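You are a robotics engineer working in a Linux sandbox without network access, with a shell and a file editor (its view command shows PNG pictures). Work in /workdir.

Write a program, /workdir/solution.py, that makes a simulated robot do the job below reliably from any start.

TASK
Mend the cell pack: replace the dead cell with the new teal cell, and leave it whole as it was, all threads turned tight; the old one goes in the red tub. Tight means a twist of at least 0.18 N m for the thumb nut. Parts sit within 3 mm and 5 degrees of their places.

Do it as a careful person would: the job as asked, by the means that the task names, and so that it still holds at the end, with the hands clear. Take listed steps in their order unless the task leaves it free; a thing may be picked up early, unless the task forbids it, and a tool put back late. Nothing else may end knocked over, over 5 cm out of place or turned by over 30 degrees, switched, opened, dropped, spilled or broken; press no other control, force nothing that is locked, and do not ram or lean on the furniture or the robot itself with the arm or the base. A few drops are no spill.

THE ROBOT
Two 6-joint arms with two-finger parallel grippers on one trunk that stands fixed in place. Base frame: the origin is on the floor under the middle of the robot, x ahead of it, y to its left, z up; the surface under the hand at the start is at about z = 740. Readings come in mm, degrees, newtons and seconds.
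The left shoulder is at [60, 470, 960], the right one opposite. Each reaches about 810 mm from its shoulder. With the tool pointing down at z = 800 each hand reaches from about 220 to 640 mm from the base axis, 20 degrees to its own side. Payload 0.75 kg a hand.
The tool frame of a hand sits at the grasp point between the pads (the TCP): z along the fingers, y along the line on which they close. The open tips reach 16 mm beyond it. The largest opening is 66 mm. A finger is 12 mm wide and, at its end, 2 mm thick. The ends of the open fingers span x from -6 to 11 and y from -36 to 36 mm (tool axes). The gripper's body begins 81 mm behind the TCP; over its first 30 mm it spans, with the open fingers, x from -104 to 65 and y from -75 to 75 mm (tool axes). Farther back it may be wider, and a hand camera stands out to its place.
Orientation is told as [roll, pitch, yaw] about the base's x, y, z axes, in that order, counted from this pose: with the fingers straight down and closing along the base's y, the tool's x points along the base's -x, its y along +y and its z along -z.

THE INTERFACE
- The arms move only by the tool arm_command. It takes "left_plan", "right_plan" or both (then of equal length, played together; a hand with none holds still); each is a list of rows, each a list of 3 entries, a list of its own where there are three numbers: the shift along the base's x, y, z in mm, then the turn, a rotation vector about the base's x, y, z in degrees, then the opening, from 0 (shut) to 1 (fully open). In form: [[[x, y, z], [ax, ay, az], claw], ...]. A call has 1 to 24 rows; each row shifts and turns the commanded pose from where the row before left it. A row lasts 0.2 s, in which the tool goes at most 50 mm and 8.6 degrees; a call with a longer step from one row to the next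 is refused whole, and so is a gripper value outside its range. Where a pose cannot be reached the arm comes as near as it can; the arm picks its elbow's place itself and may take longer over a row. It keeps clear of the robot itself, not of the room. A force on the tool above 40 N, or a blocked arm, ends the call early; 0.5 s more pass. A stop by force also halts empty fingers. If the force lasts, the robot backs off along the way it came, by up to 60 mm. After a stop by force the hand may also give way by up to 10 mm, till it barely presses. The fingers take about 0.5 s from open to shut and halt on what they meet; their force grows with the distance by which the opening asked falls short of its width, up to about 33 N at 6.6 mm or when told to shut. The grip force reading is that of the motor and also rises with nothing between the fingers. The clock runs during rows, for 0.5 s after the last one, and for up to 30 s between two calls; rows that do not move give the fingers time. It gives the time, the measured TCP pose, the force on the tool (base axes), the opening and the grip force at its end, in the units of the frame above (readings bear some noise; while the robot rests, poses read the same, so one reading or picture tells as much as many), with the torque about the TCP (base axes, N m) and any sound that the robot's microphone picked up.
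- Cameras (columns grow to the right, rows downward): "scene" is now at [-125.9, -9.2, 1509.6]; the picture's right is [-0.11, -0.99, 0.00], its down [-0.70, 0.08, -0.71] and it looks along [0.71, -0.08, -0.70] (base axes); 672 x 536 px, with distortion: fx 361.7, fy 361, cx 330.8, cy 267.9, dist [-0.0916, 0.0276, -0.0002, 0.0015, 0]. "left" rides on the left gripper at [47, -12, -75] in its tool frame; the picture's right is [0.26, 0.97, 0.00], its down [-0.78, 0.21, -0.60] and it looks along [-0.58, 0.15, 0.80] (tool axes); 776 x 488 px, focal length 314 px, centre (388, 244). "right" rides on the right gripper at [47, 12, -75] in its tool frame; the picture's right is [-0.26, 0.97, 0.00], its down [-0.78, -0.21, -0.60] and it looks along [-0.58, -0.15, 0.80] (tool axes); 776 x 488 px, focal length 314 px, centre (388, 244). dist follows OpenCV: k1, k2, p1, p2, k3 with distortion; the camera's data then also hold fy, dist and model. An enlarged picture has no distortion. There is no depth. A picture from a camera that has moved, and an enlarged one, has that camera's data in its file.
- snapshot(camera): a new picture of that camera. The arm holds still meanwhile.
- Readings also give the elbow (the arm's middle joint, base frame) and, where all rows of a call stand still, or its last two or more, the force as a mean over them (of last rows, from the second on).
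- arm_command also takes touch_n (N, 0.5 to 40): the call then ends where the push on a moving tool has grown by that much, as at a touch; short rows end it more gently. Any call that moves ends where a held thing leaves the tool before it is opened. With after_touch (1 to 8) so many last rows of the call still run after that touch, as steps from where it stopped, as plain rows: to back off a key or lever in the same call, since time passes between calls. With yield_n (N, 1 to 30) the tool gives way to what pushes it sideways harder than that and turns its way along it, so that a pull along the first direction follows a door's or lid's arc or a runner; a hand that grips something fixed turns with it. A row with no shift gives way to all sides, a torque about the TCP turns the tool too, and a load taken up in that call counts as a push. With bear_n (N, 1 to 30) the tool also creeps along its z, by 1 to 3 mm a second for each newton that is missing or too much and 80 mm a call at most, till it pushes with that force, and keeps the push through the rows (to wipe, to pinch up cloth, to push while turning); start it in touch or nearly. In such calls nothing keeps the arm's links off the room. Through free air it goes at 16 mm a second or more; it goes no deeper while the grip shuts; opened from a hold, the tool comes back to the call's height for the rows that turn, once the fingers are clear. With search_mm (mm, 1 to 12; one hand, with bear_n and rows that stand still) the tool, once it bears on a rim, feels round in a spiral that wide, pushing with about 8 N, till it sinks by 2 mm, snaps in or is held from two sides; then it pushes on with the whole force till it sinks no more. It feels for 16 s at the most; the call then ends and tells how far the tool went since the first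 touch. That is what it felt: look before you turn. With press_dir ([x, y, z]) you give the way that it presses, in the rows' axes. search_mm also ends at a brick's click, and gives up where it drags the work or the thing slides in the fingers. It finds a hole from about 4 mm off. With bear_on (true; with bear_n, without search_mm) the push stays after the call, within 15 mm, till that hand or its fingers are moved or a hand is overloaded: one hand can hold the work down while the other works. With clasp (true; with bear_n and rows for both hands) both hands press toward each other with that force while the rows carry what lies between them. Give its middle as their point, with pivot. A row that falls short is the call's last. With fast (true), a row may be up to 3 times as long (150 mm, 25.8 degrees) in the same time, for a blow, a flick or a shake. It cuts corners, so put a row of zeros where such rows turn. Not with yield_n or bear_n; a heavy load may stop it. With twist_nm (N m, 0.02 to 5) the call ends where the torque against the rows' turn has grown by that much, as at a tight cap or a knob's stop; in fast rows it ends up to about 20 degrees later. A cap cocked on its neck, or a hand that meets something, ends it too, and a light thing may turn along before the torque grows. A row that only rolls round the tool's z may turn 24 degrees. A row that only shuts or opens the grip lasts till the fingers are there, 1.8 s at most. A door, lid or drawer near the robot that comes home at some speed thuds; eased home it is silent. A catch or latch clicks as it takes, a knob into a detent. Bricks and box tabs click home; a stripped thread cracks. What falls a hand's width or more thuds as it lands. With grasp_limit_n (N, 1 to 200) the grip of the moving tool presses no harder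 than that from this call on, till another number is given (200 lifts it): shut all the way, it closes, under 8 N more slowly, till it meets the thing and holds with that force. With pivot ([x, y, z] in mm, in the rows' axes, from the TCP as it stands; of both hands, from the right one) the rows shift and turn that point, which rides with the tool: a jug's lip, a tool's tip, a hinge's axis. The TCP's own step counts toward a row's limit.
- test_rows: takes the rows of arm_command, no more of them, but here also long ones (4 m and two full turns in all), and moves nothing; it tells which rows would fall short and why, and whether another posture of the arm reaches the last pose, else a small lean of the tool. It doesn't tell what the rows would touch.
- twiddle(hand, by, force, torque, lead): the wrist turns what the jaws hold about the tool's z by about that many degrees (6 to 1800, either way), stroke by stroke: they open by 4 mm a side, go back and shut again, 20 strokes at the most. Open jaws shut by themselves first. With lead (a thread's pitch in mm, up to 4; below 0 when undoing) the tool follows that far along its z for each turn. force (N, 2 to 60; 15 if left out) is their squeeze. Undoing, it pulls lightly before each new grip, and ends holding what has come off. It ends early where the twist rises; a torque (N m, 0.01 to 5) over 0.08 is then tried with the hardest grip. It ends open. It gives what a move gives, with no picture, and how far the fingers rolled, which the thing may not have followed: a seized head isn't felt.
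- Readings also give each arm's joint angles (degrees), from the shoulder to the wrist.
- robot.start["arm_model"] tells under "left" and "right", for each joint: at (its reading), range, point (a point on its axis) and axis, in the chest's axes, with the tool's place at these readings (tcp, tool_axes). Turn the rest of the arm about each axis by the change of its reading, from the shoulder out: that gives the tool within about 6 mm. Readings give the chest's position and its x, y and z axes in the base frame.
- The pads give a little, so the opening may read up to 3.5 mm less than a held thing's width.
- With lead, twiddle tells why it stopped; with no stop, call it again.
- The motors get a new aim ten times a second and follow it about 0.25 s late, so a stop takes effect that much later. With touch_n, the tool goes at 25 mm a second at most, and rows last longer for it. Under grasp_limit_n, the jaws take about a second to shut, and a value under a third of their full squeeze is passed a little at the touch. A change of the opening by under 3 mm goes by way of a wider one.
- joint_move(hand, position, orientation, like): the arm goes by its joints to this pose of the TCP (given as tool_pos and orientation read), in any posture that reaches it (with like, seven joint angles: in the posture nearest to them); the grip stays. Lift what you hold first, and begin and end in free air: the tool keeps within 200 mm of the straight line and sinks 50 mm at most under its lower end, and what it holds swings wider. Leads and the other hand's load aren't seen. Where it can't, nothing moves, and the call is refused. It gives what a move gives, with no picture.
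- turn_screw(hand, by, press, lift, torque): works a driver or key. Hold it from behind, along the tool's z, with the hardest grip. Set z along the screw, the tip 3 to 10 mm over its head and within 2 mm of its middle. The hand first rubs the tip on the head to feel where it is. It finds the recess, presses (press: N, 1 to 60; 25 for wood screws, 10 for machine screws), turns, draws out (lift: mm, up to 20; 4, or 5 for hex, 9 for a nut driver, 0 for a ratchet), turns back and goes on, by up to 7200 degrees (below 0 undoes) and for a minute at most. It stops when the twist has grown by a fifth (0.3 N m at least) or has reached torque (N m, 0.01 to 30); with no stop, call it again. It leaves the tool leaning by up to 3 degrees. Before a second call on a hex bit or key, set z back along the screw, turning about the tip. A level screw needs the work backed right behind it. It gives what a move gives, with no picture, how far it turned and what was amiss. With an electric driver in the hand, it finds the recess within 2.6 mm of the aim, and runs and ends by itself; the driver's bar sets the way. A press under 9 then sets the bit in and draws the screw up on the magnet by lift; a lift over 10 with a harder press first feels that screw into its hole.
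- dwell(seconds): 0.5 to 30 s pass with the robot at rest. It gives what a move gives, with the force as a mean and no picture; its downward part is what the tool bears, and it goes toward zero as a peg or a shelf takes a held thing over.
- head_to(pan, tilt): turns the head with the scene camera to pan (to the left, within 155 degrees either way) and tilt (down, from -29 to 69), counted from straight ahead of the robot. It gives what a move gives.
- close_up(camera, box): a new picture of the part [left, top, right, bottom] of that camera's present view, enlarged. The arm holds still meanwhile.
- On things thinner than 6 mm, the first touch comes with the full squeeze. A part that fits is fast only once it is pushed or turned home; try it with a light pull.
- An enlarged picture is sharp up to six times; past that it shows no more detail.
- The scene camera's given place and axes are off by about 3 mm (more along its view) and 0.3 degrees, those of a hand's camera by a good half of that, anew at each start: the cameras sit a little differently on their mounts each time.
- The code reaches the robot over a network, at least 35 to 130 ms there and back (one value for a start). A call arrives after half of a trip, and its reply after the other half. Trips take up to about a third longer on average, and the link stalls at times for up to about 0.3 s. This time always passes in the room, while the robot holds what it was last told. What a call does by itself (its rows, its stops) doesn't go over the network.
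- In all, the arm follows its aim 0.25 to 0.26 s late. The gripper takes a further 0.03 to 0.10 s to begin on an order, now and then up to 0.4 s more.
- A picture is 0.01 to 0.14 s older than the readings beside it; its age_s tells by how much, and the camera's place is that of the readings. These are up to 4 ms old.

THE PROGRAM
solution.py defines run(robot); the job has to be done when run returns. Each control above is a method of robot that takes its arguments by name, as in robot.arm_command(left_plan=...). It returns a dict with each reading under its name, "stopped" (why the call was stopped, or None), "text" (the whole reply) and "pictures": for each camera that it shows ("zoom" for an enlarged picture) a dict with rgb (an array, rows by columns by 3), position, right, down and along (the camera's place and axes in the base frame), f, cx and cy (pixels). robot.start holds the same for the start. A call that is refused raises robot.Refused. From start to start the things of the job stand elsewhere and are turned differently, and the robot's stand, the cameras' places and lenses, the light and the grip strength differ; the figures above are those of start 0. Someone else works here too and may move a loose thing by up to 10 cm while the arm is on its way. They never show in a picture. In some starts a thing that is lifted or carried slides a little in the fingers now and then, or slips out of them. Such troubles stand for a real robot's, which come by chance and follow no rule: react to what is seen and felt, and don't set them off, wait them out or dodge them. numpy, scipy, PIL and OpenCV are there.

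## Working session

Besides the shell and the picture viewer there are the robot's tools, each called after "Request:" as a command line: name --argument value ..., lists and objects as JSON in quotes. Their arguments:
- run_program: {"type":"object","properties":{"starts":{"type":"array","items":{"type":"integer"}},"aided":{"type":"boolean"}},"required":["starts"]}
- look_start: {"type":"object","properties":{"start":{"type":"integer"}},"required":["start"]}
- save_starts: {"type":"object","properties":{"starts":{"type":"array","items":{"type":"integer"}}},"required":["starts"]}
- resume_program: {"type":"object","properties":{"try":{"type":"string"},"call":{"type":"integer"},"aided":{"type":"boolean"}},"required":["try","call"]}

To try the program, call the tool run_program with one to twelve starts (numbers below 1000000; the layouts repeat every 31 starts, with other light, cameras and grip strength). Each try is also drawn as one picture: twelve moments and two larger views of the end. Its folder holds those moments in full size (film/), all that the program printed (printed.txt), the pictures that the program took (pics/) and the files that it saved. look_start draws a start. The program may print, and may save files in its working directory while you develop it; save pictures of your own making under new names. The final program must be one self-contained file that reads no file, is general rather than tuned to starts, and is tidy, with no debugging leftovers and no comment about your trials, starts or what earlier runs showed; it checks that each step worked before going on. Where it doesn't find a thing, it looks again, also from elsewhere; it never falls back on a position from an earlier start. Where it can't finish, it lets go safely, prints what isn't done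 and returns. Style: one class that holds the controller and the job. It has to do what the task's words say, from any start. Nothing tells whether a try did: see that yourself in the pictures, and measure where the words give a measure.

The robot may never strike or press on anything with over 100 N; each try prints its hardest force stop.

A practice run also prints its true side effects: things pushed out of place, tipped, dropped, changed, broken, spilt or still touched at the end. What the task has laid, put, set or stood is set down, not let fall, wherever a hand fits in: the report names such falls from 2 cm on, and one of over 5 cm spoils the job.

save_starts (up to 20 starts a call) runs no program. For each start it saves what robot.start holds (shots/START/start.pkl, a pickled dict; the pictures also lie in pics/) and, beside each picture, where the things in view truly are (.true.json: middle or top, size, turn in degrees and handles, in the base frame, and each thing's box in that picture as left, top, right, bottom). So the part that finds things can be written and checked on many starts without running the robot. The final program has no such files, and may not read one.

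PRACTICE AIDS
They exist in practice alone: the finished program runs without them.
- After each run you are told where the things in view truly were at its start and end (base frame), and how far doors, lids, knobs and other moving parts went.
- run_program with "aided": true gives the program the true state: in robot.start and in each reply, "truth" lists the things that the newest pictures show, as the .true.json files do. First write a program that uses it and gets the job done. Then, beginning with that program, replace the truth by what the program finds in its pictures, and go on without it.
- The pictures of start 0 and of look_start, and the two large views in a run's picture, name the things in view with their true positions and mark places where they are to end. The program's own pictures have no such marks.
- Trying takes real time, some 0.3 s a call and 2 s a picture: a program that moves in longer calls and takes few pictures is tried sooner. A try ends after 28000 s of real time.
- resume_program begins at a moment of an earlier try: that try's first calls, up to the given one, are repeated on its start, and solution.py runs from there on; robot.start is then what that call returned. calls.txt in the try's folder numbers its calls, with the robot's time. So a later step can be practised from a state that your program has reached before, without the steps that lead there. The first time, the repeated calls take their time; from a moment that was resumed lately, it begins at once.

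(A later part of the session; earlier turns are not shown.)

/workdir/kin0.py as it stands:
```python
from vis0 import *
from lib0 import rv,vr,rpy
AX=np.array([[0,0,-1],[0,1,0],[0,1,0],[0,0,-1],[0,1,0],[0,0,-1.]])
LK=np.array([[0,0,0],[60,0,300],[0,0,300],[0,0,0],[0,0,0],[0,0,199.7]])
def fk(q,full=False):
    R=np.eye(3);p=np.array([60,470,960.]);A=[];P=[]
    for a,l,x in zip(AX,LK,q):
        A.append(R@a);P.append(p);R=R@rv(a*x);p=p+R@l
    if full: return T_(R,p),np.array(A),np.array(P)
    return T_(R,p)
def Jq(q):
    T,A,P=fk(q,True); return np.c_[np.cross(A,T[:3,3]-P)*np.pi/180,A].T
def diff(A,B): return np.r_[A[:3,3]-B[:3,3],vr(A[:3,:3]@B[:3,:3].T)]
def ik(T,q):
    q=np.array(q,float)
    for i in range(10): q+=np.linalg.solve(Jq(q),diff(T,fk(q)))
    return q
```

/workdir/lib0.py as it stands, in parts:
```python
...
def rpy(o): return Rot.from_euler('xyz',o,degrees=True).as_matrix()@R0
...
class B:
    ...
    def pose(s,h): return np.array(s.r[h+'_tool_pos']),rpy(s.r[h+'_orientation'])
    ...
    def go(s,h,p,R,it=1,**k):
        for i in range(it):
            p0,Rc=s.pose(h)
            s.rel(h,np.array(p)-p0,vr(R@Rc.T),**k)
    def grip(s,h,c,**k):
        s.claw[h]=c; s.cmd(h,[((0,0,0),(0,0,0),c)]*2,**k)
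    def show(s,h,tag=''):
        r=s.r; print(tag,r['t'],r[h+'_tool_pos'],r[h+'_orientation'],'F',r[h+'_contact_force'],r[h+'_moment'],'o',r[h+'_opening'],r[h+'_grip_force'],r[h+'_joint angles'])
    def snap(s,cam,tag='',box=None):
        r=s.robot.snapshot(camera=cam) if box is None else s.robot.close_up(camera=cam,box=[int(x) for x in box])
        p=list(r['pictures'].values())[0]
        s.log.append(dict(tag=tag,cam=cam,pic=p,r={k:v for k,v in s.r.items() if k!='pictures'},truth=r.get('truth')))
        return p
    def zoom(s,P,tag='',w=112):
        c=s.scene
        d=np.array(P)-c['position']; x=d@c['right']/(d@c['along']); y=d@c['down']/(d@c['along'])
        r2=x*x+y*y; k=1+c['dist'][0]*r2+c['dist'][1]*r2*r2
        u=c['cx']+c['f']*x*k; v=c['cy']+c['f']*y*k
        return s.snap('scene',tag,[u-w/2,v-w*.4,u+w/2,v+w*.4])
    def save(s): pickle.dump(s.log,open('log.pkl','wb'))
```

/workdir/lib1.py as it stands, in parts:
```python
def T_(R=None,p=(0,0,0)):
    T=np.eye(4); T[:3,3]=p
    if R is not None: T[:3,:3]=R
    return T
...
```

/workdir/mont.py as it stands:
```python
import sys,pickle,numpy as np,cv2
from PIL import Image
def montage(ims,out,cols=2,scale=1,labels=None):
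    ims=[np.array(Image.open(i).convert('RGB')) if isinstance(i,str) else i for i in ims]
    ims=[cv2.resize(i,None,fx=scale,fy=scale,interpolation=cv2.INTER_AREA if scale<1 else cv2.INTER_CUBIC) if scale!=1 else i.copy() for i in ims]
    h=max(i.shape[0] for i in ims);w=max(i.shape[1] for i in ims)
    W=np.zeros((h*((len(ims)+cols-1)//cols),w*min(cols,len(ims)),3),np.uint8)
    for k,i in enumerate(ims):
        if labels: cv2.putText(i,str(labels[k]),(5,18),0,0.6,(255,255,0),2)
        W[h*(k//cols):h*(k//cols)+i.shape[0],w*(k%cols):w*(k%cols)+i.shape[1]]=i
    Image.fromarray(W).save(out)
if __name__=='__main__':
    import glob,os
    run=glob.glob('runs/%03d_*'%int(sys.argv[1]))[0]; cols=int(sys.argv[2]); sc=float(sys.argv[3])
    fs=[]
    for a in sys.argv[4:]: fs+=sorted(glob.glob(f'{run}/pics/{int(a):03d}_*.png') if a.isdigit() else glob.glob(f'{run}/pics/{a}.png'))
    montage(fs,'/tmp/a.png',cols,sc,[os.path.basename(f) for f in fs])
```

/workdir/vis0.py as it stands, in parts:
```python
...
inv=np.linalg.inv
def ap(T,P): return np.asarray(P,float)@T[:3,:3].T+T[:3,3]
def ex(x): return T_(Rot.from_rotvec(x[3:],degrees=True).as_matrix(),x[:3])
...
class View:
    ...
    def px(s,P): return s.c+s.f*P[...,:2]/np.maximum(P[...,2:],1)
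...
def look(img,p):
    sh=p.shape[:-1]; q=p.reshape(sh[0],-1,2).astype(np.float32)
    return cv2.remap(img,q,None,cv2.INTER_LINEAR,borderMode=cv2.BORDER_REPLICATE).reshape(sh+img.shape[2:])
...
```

View /tmp/a.png

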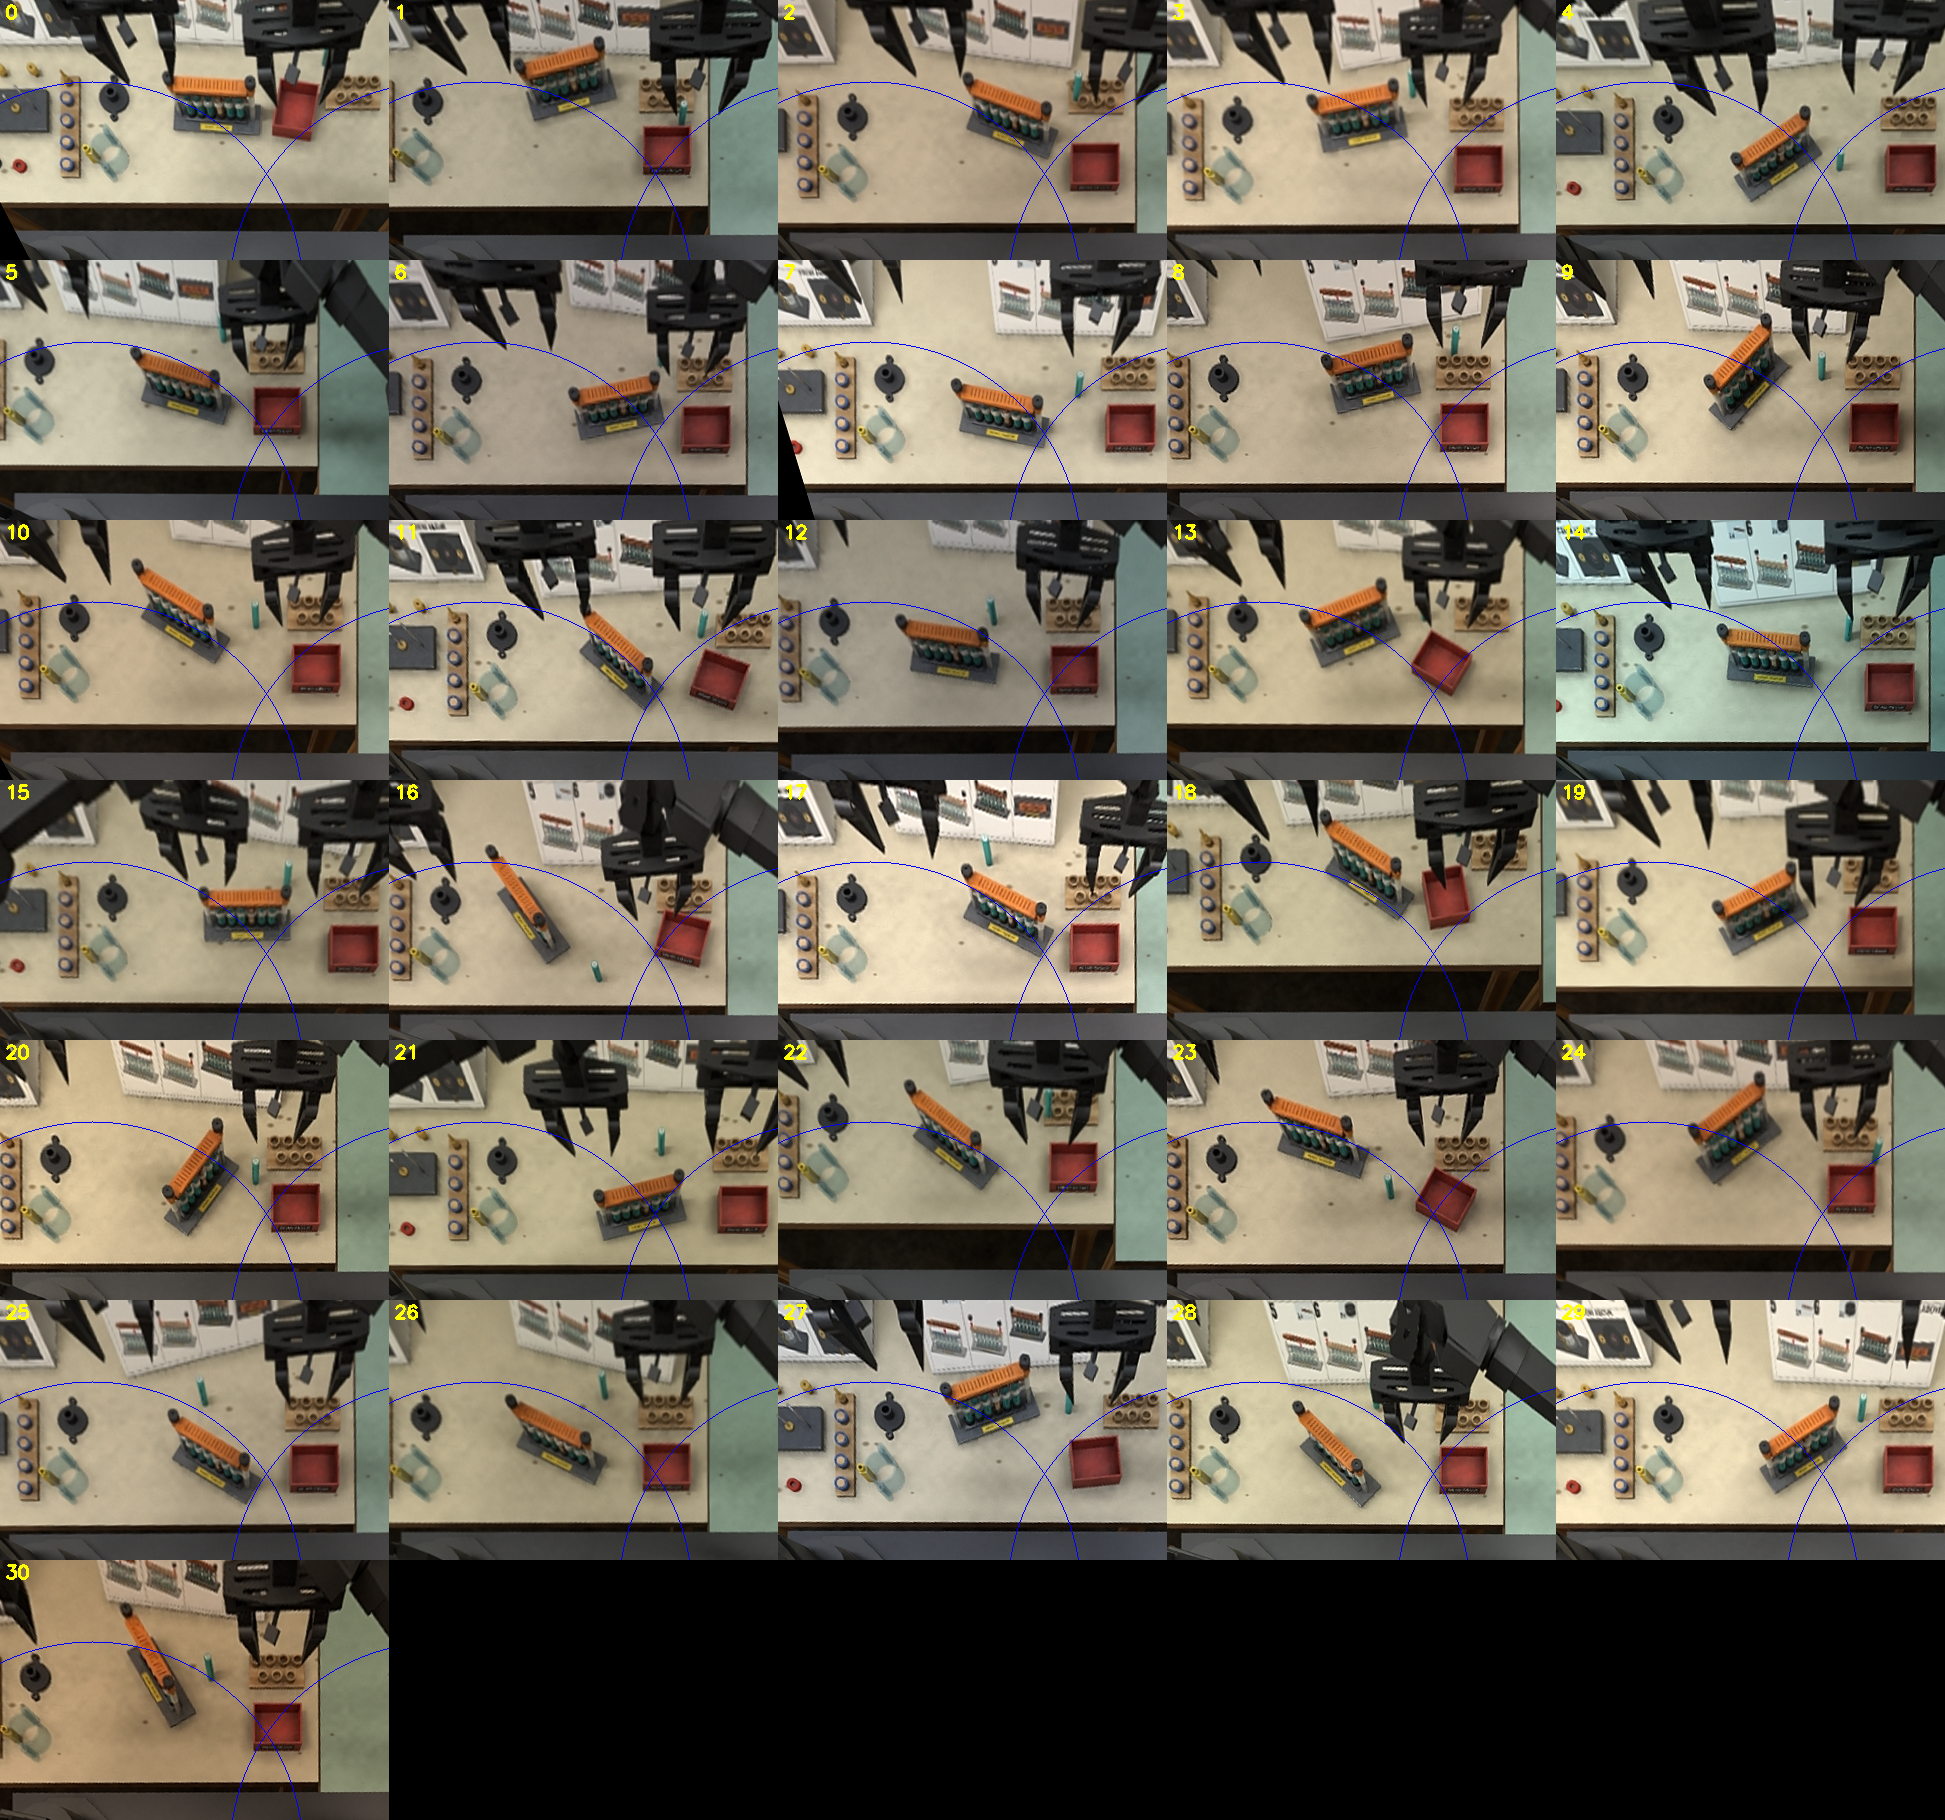

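```bash
cd /workdir && cat > exp.py <<'E'
def run(robot):
    b=B(robot); b.scene=robot.start['pictures']['scene']
    b.go('right',[290,-330,1070],rpy([0,0,0]))
    b.go('left',[330,430,1000],rpy([0,0,0]))
    b.go('left',[345,440,795],rpy([0,0,0]),it=2)
    for c in (1,.75,.5,.25,0):
        b.grip('left',c); b.grip('left',c); b.snap('left',c); b.show('left',c)
    b.zoom(b.pose('left')[0]+[0,0,40])
    b.go('left',[345,440,900],rpy([0,0,50]),it=2)
    b.zoom(b.pose('left')[0]+[0,0,40])
    b.save()
E
cat lib0.py exp.py > solution.py
```

```text
(no output)
```

Request:
run_program --starts '[12]' --aided true

```text
start 12: the program ran to its end; ended at 22 s after 23 calls; force stops 0; side effects: none; picture: runs/009_start12/film.png
truly, at the start (base frame, mm): cell pack base middle [465.0, 239.0, 794.0], turned -99.0 degrees; teal cell middle [475.0, 303.0, 785.0], turned -99.0 degrees; teal cell middle [471.0, 278.0, 785.0], turned -99.0 degrees; teal cell middle [467.0, 252.0, 785.0], turned -99.0 degrees; teal cell middle [575.0, 134.0, 772.0], turned 104.0 degrees; teal cell middle [458.0, 201.0, 785.0], turned -99.0 degrees; teal cell middle [454.0, 175.0, 785.0], turned -99.0 degrees; cell spacer middle [465.0, 239.0, 805.0], turned -99.0 degrees; charge board middle [464.0, 239.0, 823.0], turned -99.0 degrees; pack cover middle [465.0, 239.0, 832.0], turned -99.0 degrees; thumb nut middle [480.0, 334.0, 844.0], turned -99.0 degrees; thumb nut middle [449.0, 144.0, 844.0], turned -99.0 degrees; dead cell middle [463.0, 226.0, 785.0], turned -99.0 degrees; red tub top [432.0, -78.0, 744.0], turned -90.0 degrees; reject tub middle [432.0, -78.0, 757.0], turned -90.0 degrees; cell holder middle [587.0, -78.0, 750.0], turned -90.0 degrees
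truly, at the end (base frame, mm): cell pack base middle [465.0, 239.0, 794.0], turned -99.0 degrees; teal cell middle [475.0, 303.0, 785.0], turned -99.0 degrees; teal cell middle [471.0, 278.0, 785.0], turned -99.0 degrees; teal cell middle [467.0, 252.0, 785.0], turned -99.0 degrees; teal cell middle [575.0, 134.0, 772.0], turned 104.0 degrees; teal cell middle [458.0, 201.0, 785.0], turned -99.0 degrees; teal cell middle [454.0, 175.0, 785.0], turned -99.0 degrees; cell spacer middle [465.0, 239.0, 805.0], turned -99.0 degrees; charge board middle [464.0, 239.0, 823.0], turned -99.0 degrees; pack cover middle [465.0, 239.0, 832.0], turned -99.0 degrees; thumb nut middle [480.0, 334.0, 844.0], turned -99.0 degrees; thumb nut middle [449.0, 144.0, 844.0], turned -99.0 degrees; dead cell middle [463.0, 226.0, 785.0], turned -99.0 degrees; red tub top [432.0, -78.0, 744.0], turned -90.0 degrees; turbine casing middle [412.0, 575.0, 762.0], turned 180.0 degrees; spacer ring middle [387.0, 682.0, 760.0], turned -90.0 degrees
1 9.1 [343.3, 441.2, 792.9] [0.1, -0.3, 0.0] F [-0.2, 0.0, 3.6] [-0.03, 0.22, 0.05] o 65.9 0.0 [5.9, 11.4, 0.0, 134.9, -0.2, 33.4, 5.9]
0.75 11.7 [342.8, 441.0, 791.9] [0.1, -0.1, -0.1] F [-2.3, 0.1, 1.7] [0.0, -0.22, 0.01] o 50.0 0.0 [5.9, 11.6, 0.0, 134.9, -0.2, 33.5, 5.9]
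0.5 14.0 [342.6, 440.3, 791.6] [-0.2, -0.2, -0.1] F [2.5, 0.2, 3.6] [0.12, 0.33, -0.05] o 33.1 0.0 [5.9, 11.6, 0.0, 135.0, 0.3, 33.2, 5.5]
0.25 16.3 [342.4, 440.7, 791.4] [-0.1, -0.1, -0.2] F [0.8, 0.4, 1.6] [0.02, 0.01, 0.04] o 17.0 0.0 [5.9, 11.6, 0.0, 135.1, 0.1, 33.2, 5.5]
0 18.6 [342.3, 441.1, 791.1] [0.0, -0.1, -0.2] F [-1.0, 0.5, 1.2] [-0.03, 0.03, 0.05] o 0.0 25.7 [5.9, 11.7, 0.0, 135.1, -0.1, 33.2, 5.7]
```

```bash
cd /workdir && python3 -c "
import pickle,numpy as np,cv2
from mont import montage
log=pickle.load(open('runs/009_start12/log.pkl','rb'))
ims=[(255*(l['pic']['rgb']/255)**.55).astype(np.uint8) for l in log]
for im in ims[:5]:
    for x in range(0,776,50):
        for y in range(0,488,50): cv2.circle(im,(x,y),2 if x%100==0 and y%100==0 else 1,(255,0,0),-1)
montage([ims[i] for i in (0,2,3,4,5,6)],'/tmp/a.png',2)"
```

```text
(no output)
```

View /tmp/a.png

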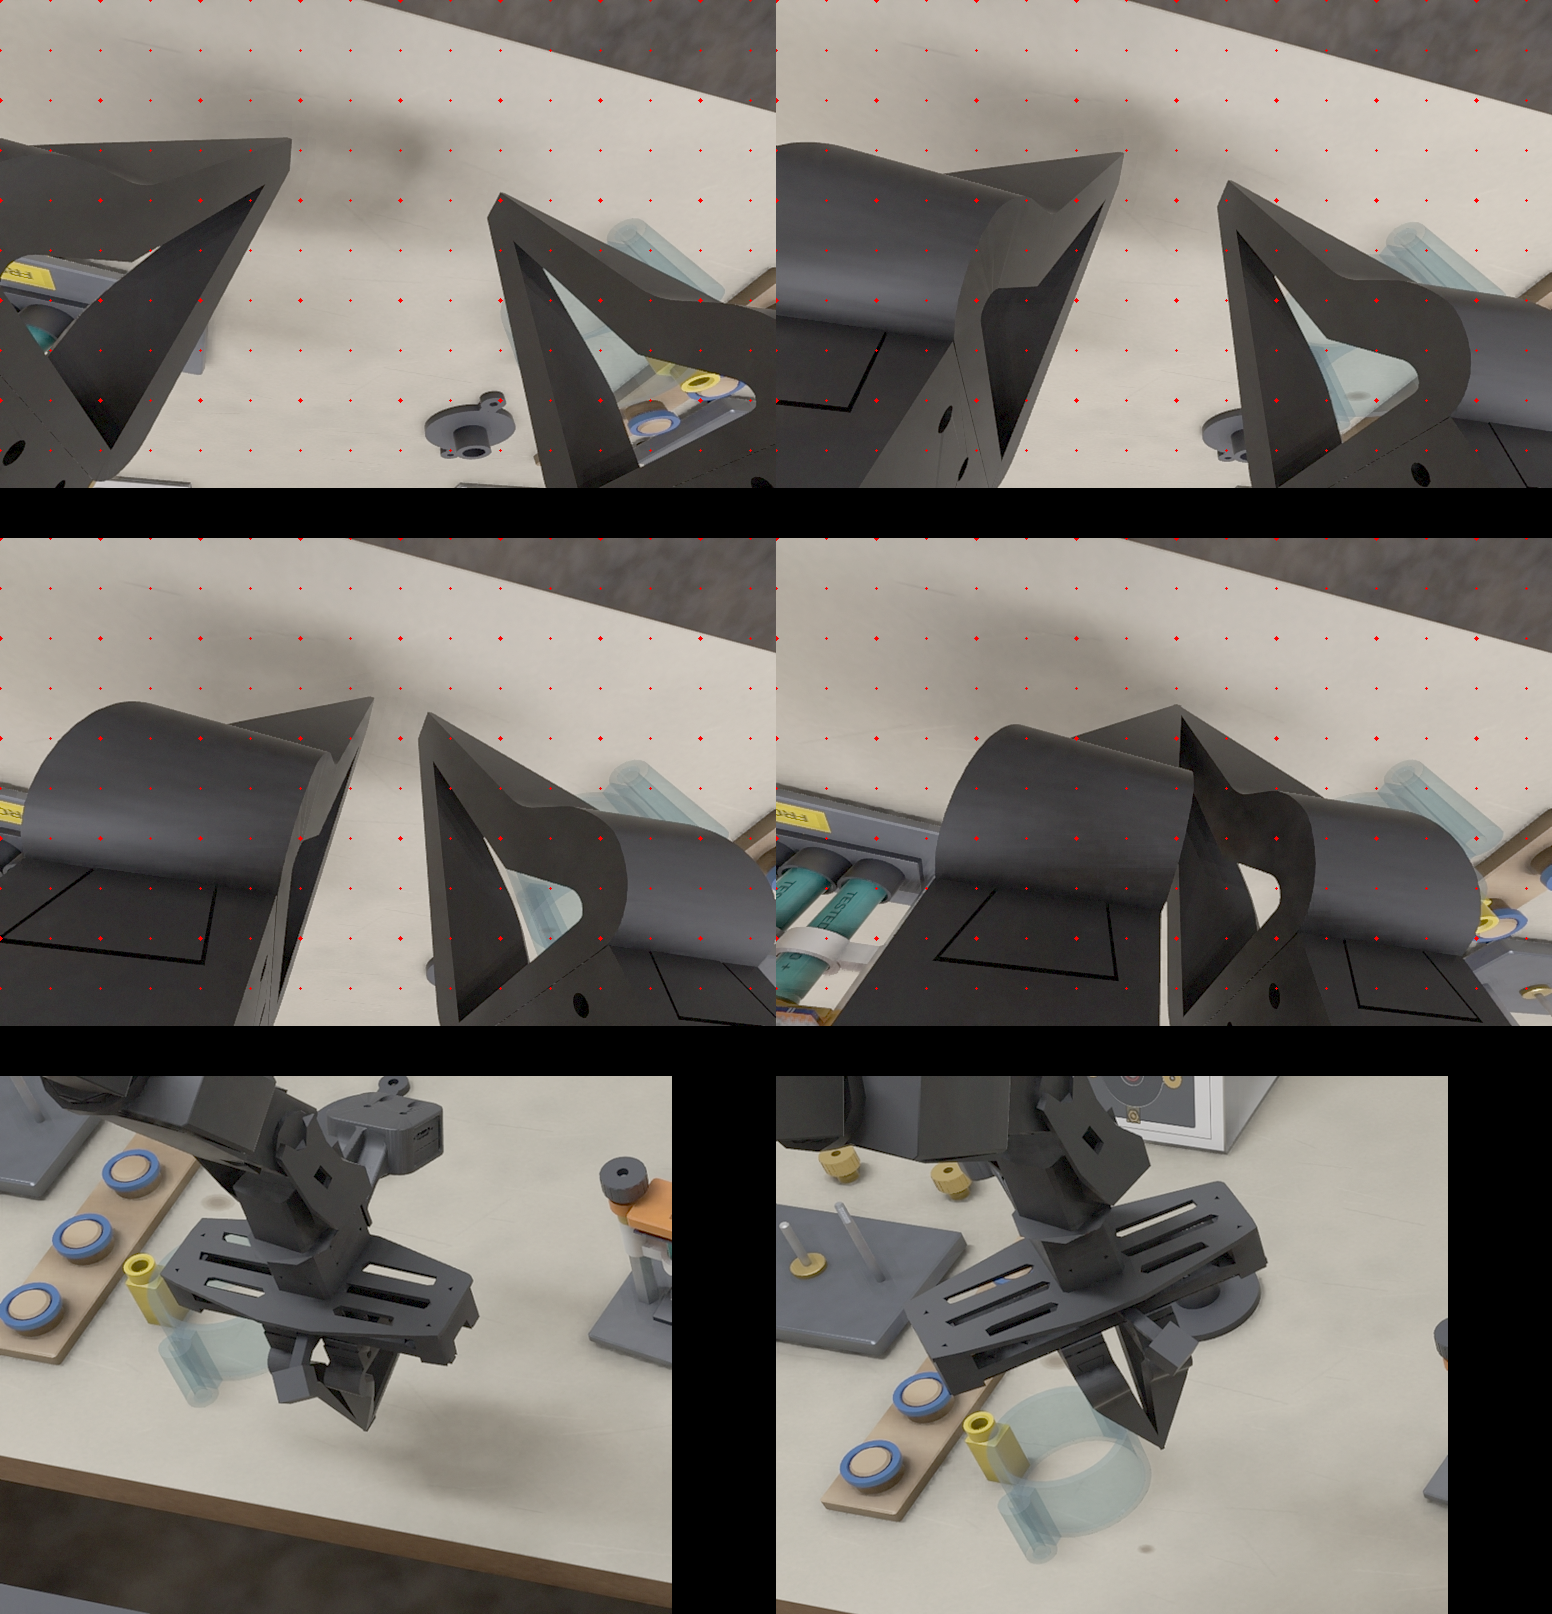

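```bash
cd /workdir && cat > t7.py <<'E'
from kin0 import *
import pickle
from scipy.optimize import least_squares
log=pickle.load(open('runs/009_start12/log.pkl','rb'))
l=log[0]; v=View(l['pic']); Tr=T_(rpy(l['r']['left_orientation']),l['r']['left_tool_pos']); M0=inv(Tr)@v.T
print(M0)
segs={0:[('o',-1,(280,137.5),(60,143.5)),('i',-1,(285,177),(150,420)),('t',-1,(291,142),(290,165)),('o',1,(510,196),(600,241)),('i',1,(489,225),(545,465)),('t',1,(498,196),(489,213))],
2:[('o',-1,(340,152.7),(185,172)),('i',-1,(338,193),(240,448)),('t',-1,(347,157),(343,180)),('o',1,(460,184),(590,250)),('i',1,(442,215),(475,465)),('t',1,(450,184),(443,203))],
3:[('o',-1,(365,159.5),(240,184)),('i',-1,(364,200),(290,445)),('t',-1,(373,163),(368,186)),('o',1,(436,178),(560,250)),('i',1,(419,210),(437,465)),('t',1,(426,178),(419,197))]}
pts=[]
for k,ss in segs.items():
    v=View(log[k]['pic']); op=log[k]['r']['left_opening']
    for nm,sg,a,b in ss:
        p=np.linspace(a,b,20); t=(p[-1]-p[0])/np.linalg.norm(p[-1]-p[0]); n=np.array([-t[1],t[0]]); s=np.arange(-6,6.1,.25)
        d=np.abs(np.diff(look(v.I,p[:,None]+s[None,:,None]*n).sum(2),axis=1)); d=np.maximum(d-.5*d.max(1,keepdims=True),0)
        off=(d*(s[1:]-.125)).sum(1)/d.sum(1); pts.append((nm,sg,op,p+off[:,None]*n))
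def res(x):
    M=ex(x[:6])@M0; o=[]
    L=dict(o=[[x[6],x[7],16],[x[8],x[9],-20]],i=[[x[10],x[11],16],[x[12],x[13],-40]],t=[[6,x[14],16],[-6,x[11],16]])
    for nm,sg,op,p in pts:
        a,b=v.px(ap(inv(M),(np.array(L[nm])+[0,op/2,0])*[1,sg,1])); t=(b-a)/np.linalg.norm(b-a); o.append((p-a)@[-t[1],t[0]])
    return np.array(o)
m=np.array([-2.8,-1.28,.3,.29,-.28,0])
s=least_squares(lambda x:np.r_[res(x).ravel(),(x[:6]-m)/[.03,.3,3,.1,.02,.1]],np.r_[m,6,1,25,10,-6,0,-25,0,0],loss='soft_l1',f_scale=.3)
print(s.x,res(s.x).mean(1),res(s.x).std(1))
M=ex(s.x[:6])@M0
def tri(obs,sg):
    r=least_squares(lambda P:np.concatenate([v.px(ap(inv(M),(P+[0,op/2,0])*[1,sg,1]))-p for op,p in obs]),[20,5,-30.]); print(r.x,r.fun)
tri([(17,(326,214)),(0,(415,235))],-1); tri([(17,(140,164)),(0,(243,187)),(33.1,(45,143))],-1)
tri([(17,(20,316)),(0,(160,338))],-1); tri([(17,(277,355)),(0,(386,372)),(33.1,(178,340))],-1)
tri([(17,(610,407)),(0,(525,393)),(33.1,(675,418))],1)
tri([(65.9,(145,184)),(33.1,(280,211))],-1);tri([(65.9,(655,297)),(33.1,(568,280)),(17,(522,268))],1)
E
python3 t7.py
```

```text
[[  0.26  -0.78  -0.58  46.4 ]
 [  0.97   0.21   0.15 -12.27]
 [  0.    -0.6    0.8  -76.17]
 [  0.     0.     0.     1.  ]]
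[ -2.8   -1.46   1.54   0.15  -0.28   0.04   7.57   2.07  14.87  17.92  -2.09  -0.1  -22.3    5.58  -0.04] [ 0.15 -0.07  0.02 -0.06 -0.13 -0.19 -0.05 -0.13 -0.31  0.06  0.23  0.15  0.04  0.43  0.96  0.13  0.09  0.06] [0.16 0.13 0.08 0.03 0.13 0.06 0.07 0.39 0.07 0.08 0.32 0.08 0.08 0.48 0.76 0.09 1.01 0.09]
[ 28.04   6.68 -50.1 ] [-0.13  0.61  0.14 -0.63]
[ 27.32  23.58 -47.49] [ 3.75  0.92 -2.06 -0.17 -1.7  -0.73]
[ 22.29  24.13 -61.01] [-0.07  0.45  0.07 -0.48]
[ 20.     7.58 -59.6 ] [ 4.83  0.88 -2.54 -0.85 -2.3  -0.07]
[ 20.02   5.82 -59.8 ] [-3.2  -0.52  1.24  1.45  1.98 -1.04]
[ 19.49   5.34 -38.88] [ 0.24 -1.1  -0.26  1.17]
[ 18.16   6.12 -37.99] [ 0.01  0.48 -0.02 -1.28  0.02  0.81]
```

```bash
cd /workdir && cat >> t7.py <<'E'
print('corners')
tri([(65.9,(291,138.5)),(33.1,(347.5,152.5)),(17,(373.5,159))],-1);tri([(65.9,(290,168)),(33.1,(342,183)),(17,(367,190))],-1)
tri([(65.9,(500,192)),(33.1,(452,180)),(17,(428,174))],1);tri([(65.9,(487,217)),(33.1,(441,207)),(17,(418,200))],1)
from mont import montage
g=lambda a:(255*(a/255)**.5).astype(np.uint8)
montage([g(log[0]['pic']['rgb'][120:220,230:330]),g(log[0]['pic']['rgb'][175:275,460:560]),g(log[3]['pic']['rgb'][140:240,350:450])],'/tmp/a.png',3,5)
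E
python3 t7.py | tail -5
```

```text
corners
[ 7.77  0.12 16.05] [ 0.15 -0.22 -0.3   0.01  0.15  0.22]
[-2.19 -0.14 16.03] [-0.51  1.93  0.28 -0.48  0.25 -1.52]
[ 7.37  0.24 16.36] [-0.1   0.11  0.2   0.03 -0.1  -0.13]
[-1.98 -0.03 15.55] [-0.02  0.14  0.16 -0.79 -0.14  0.65]
```

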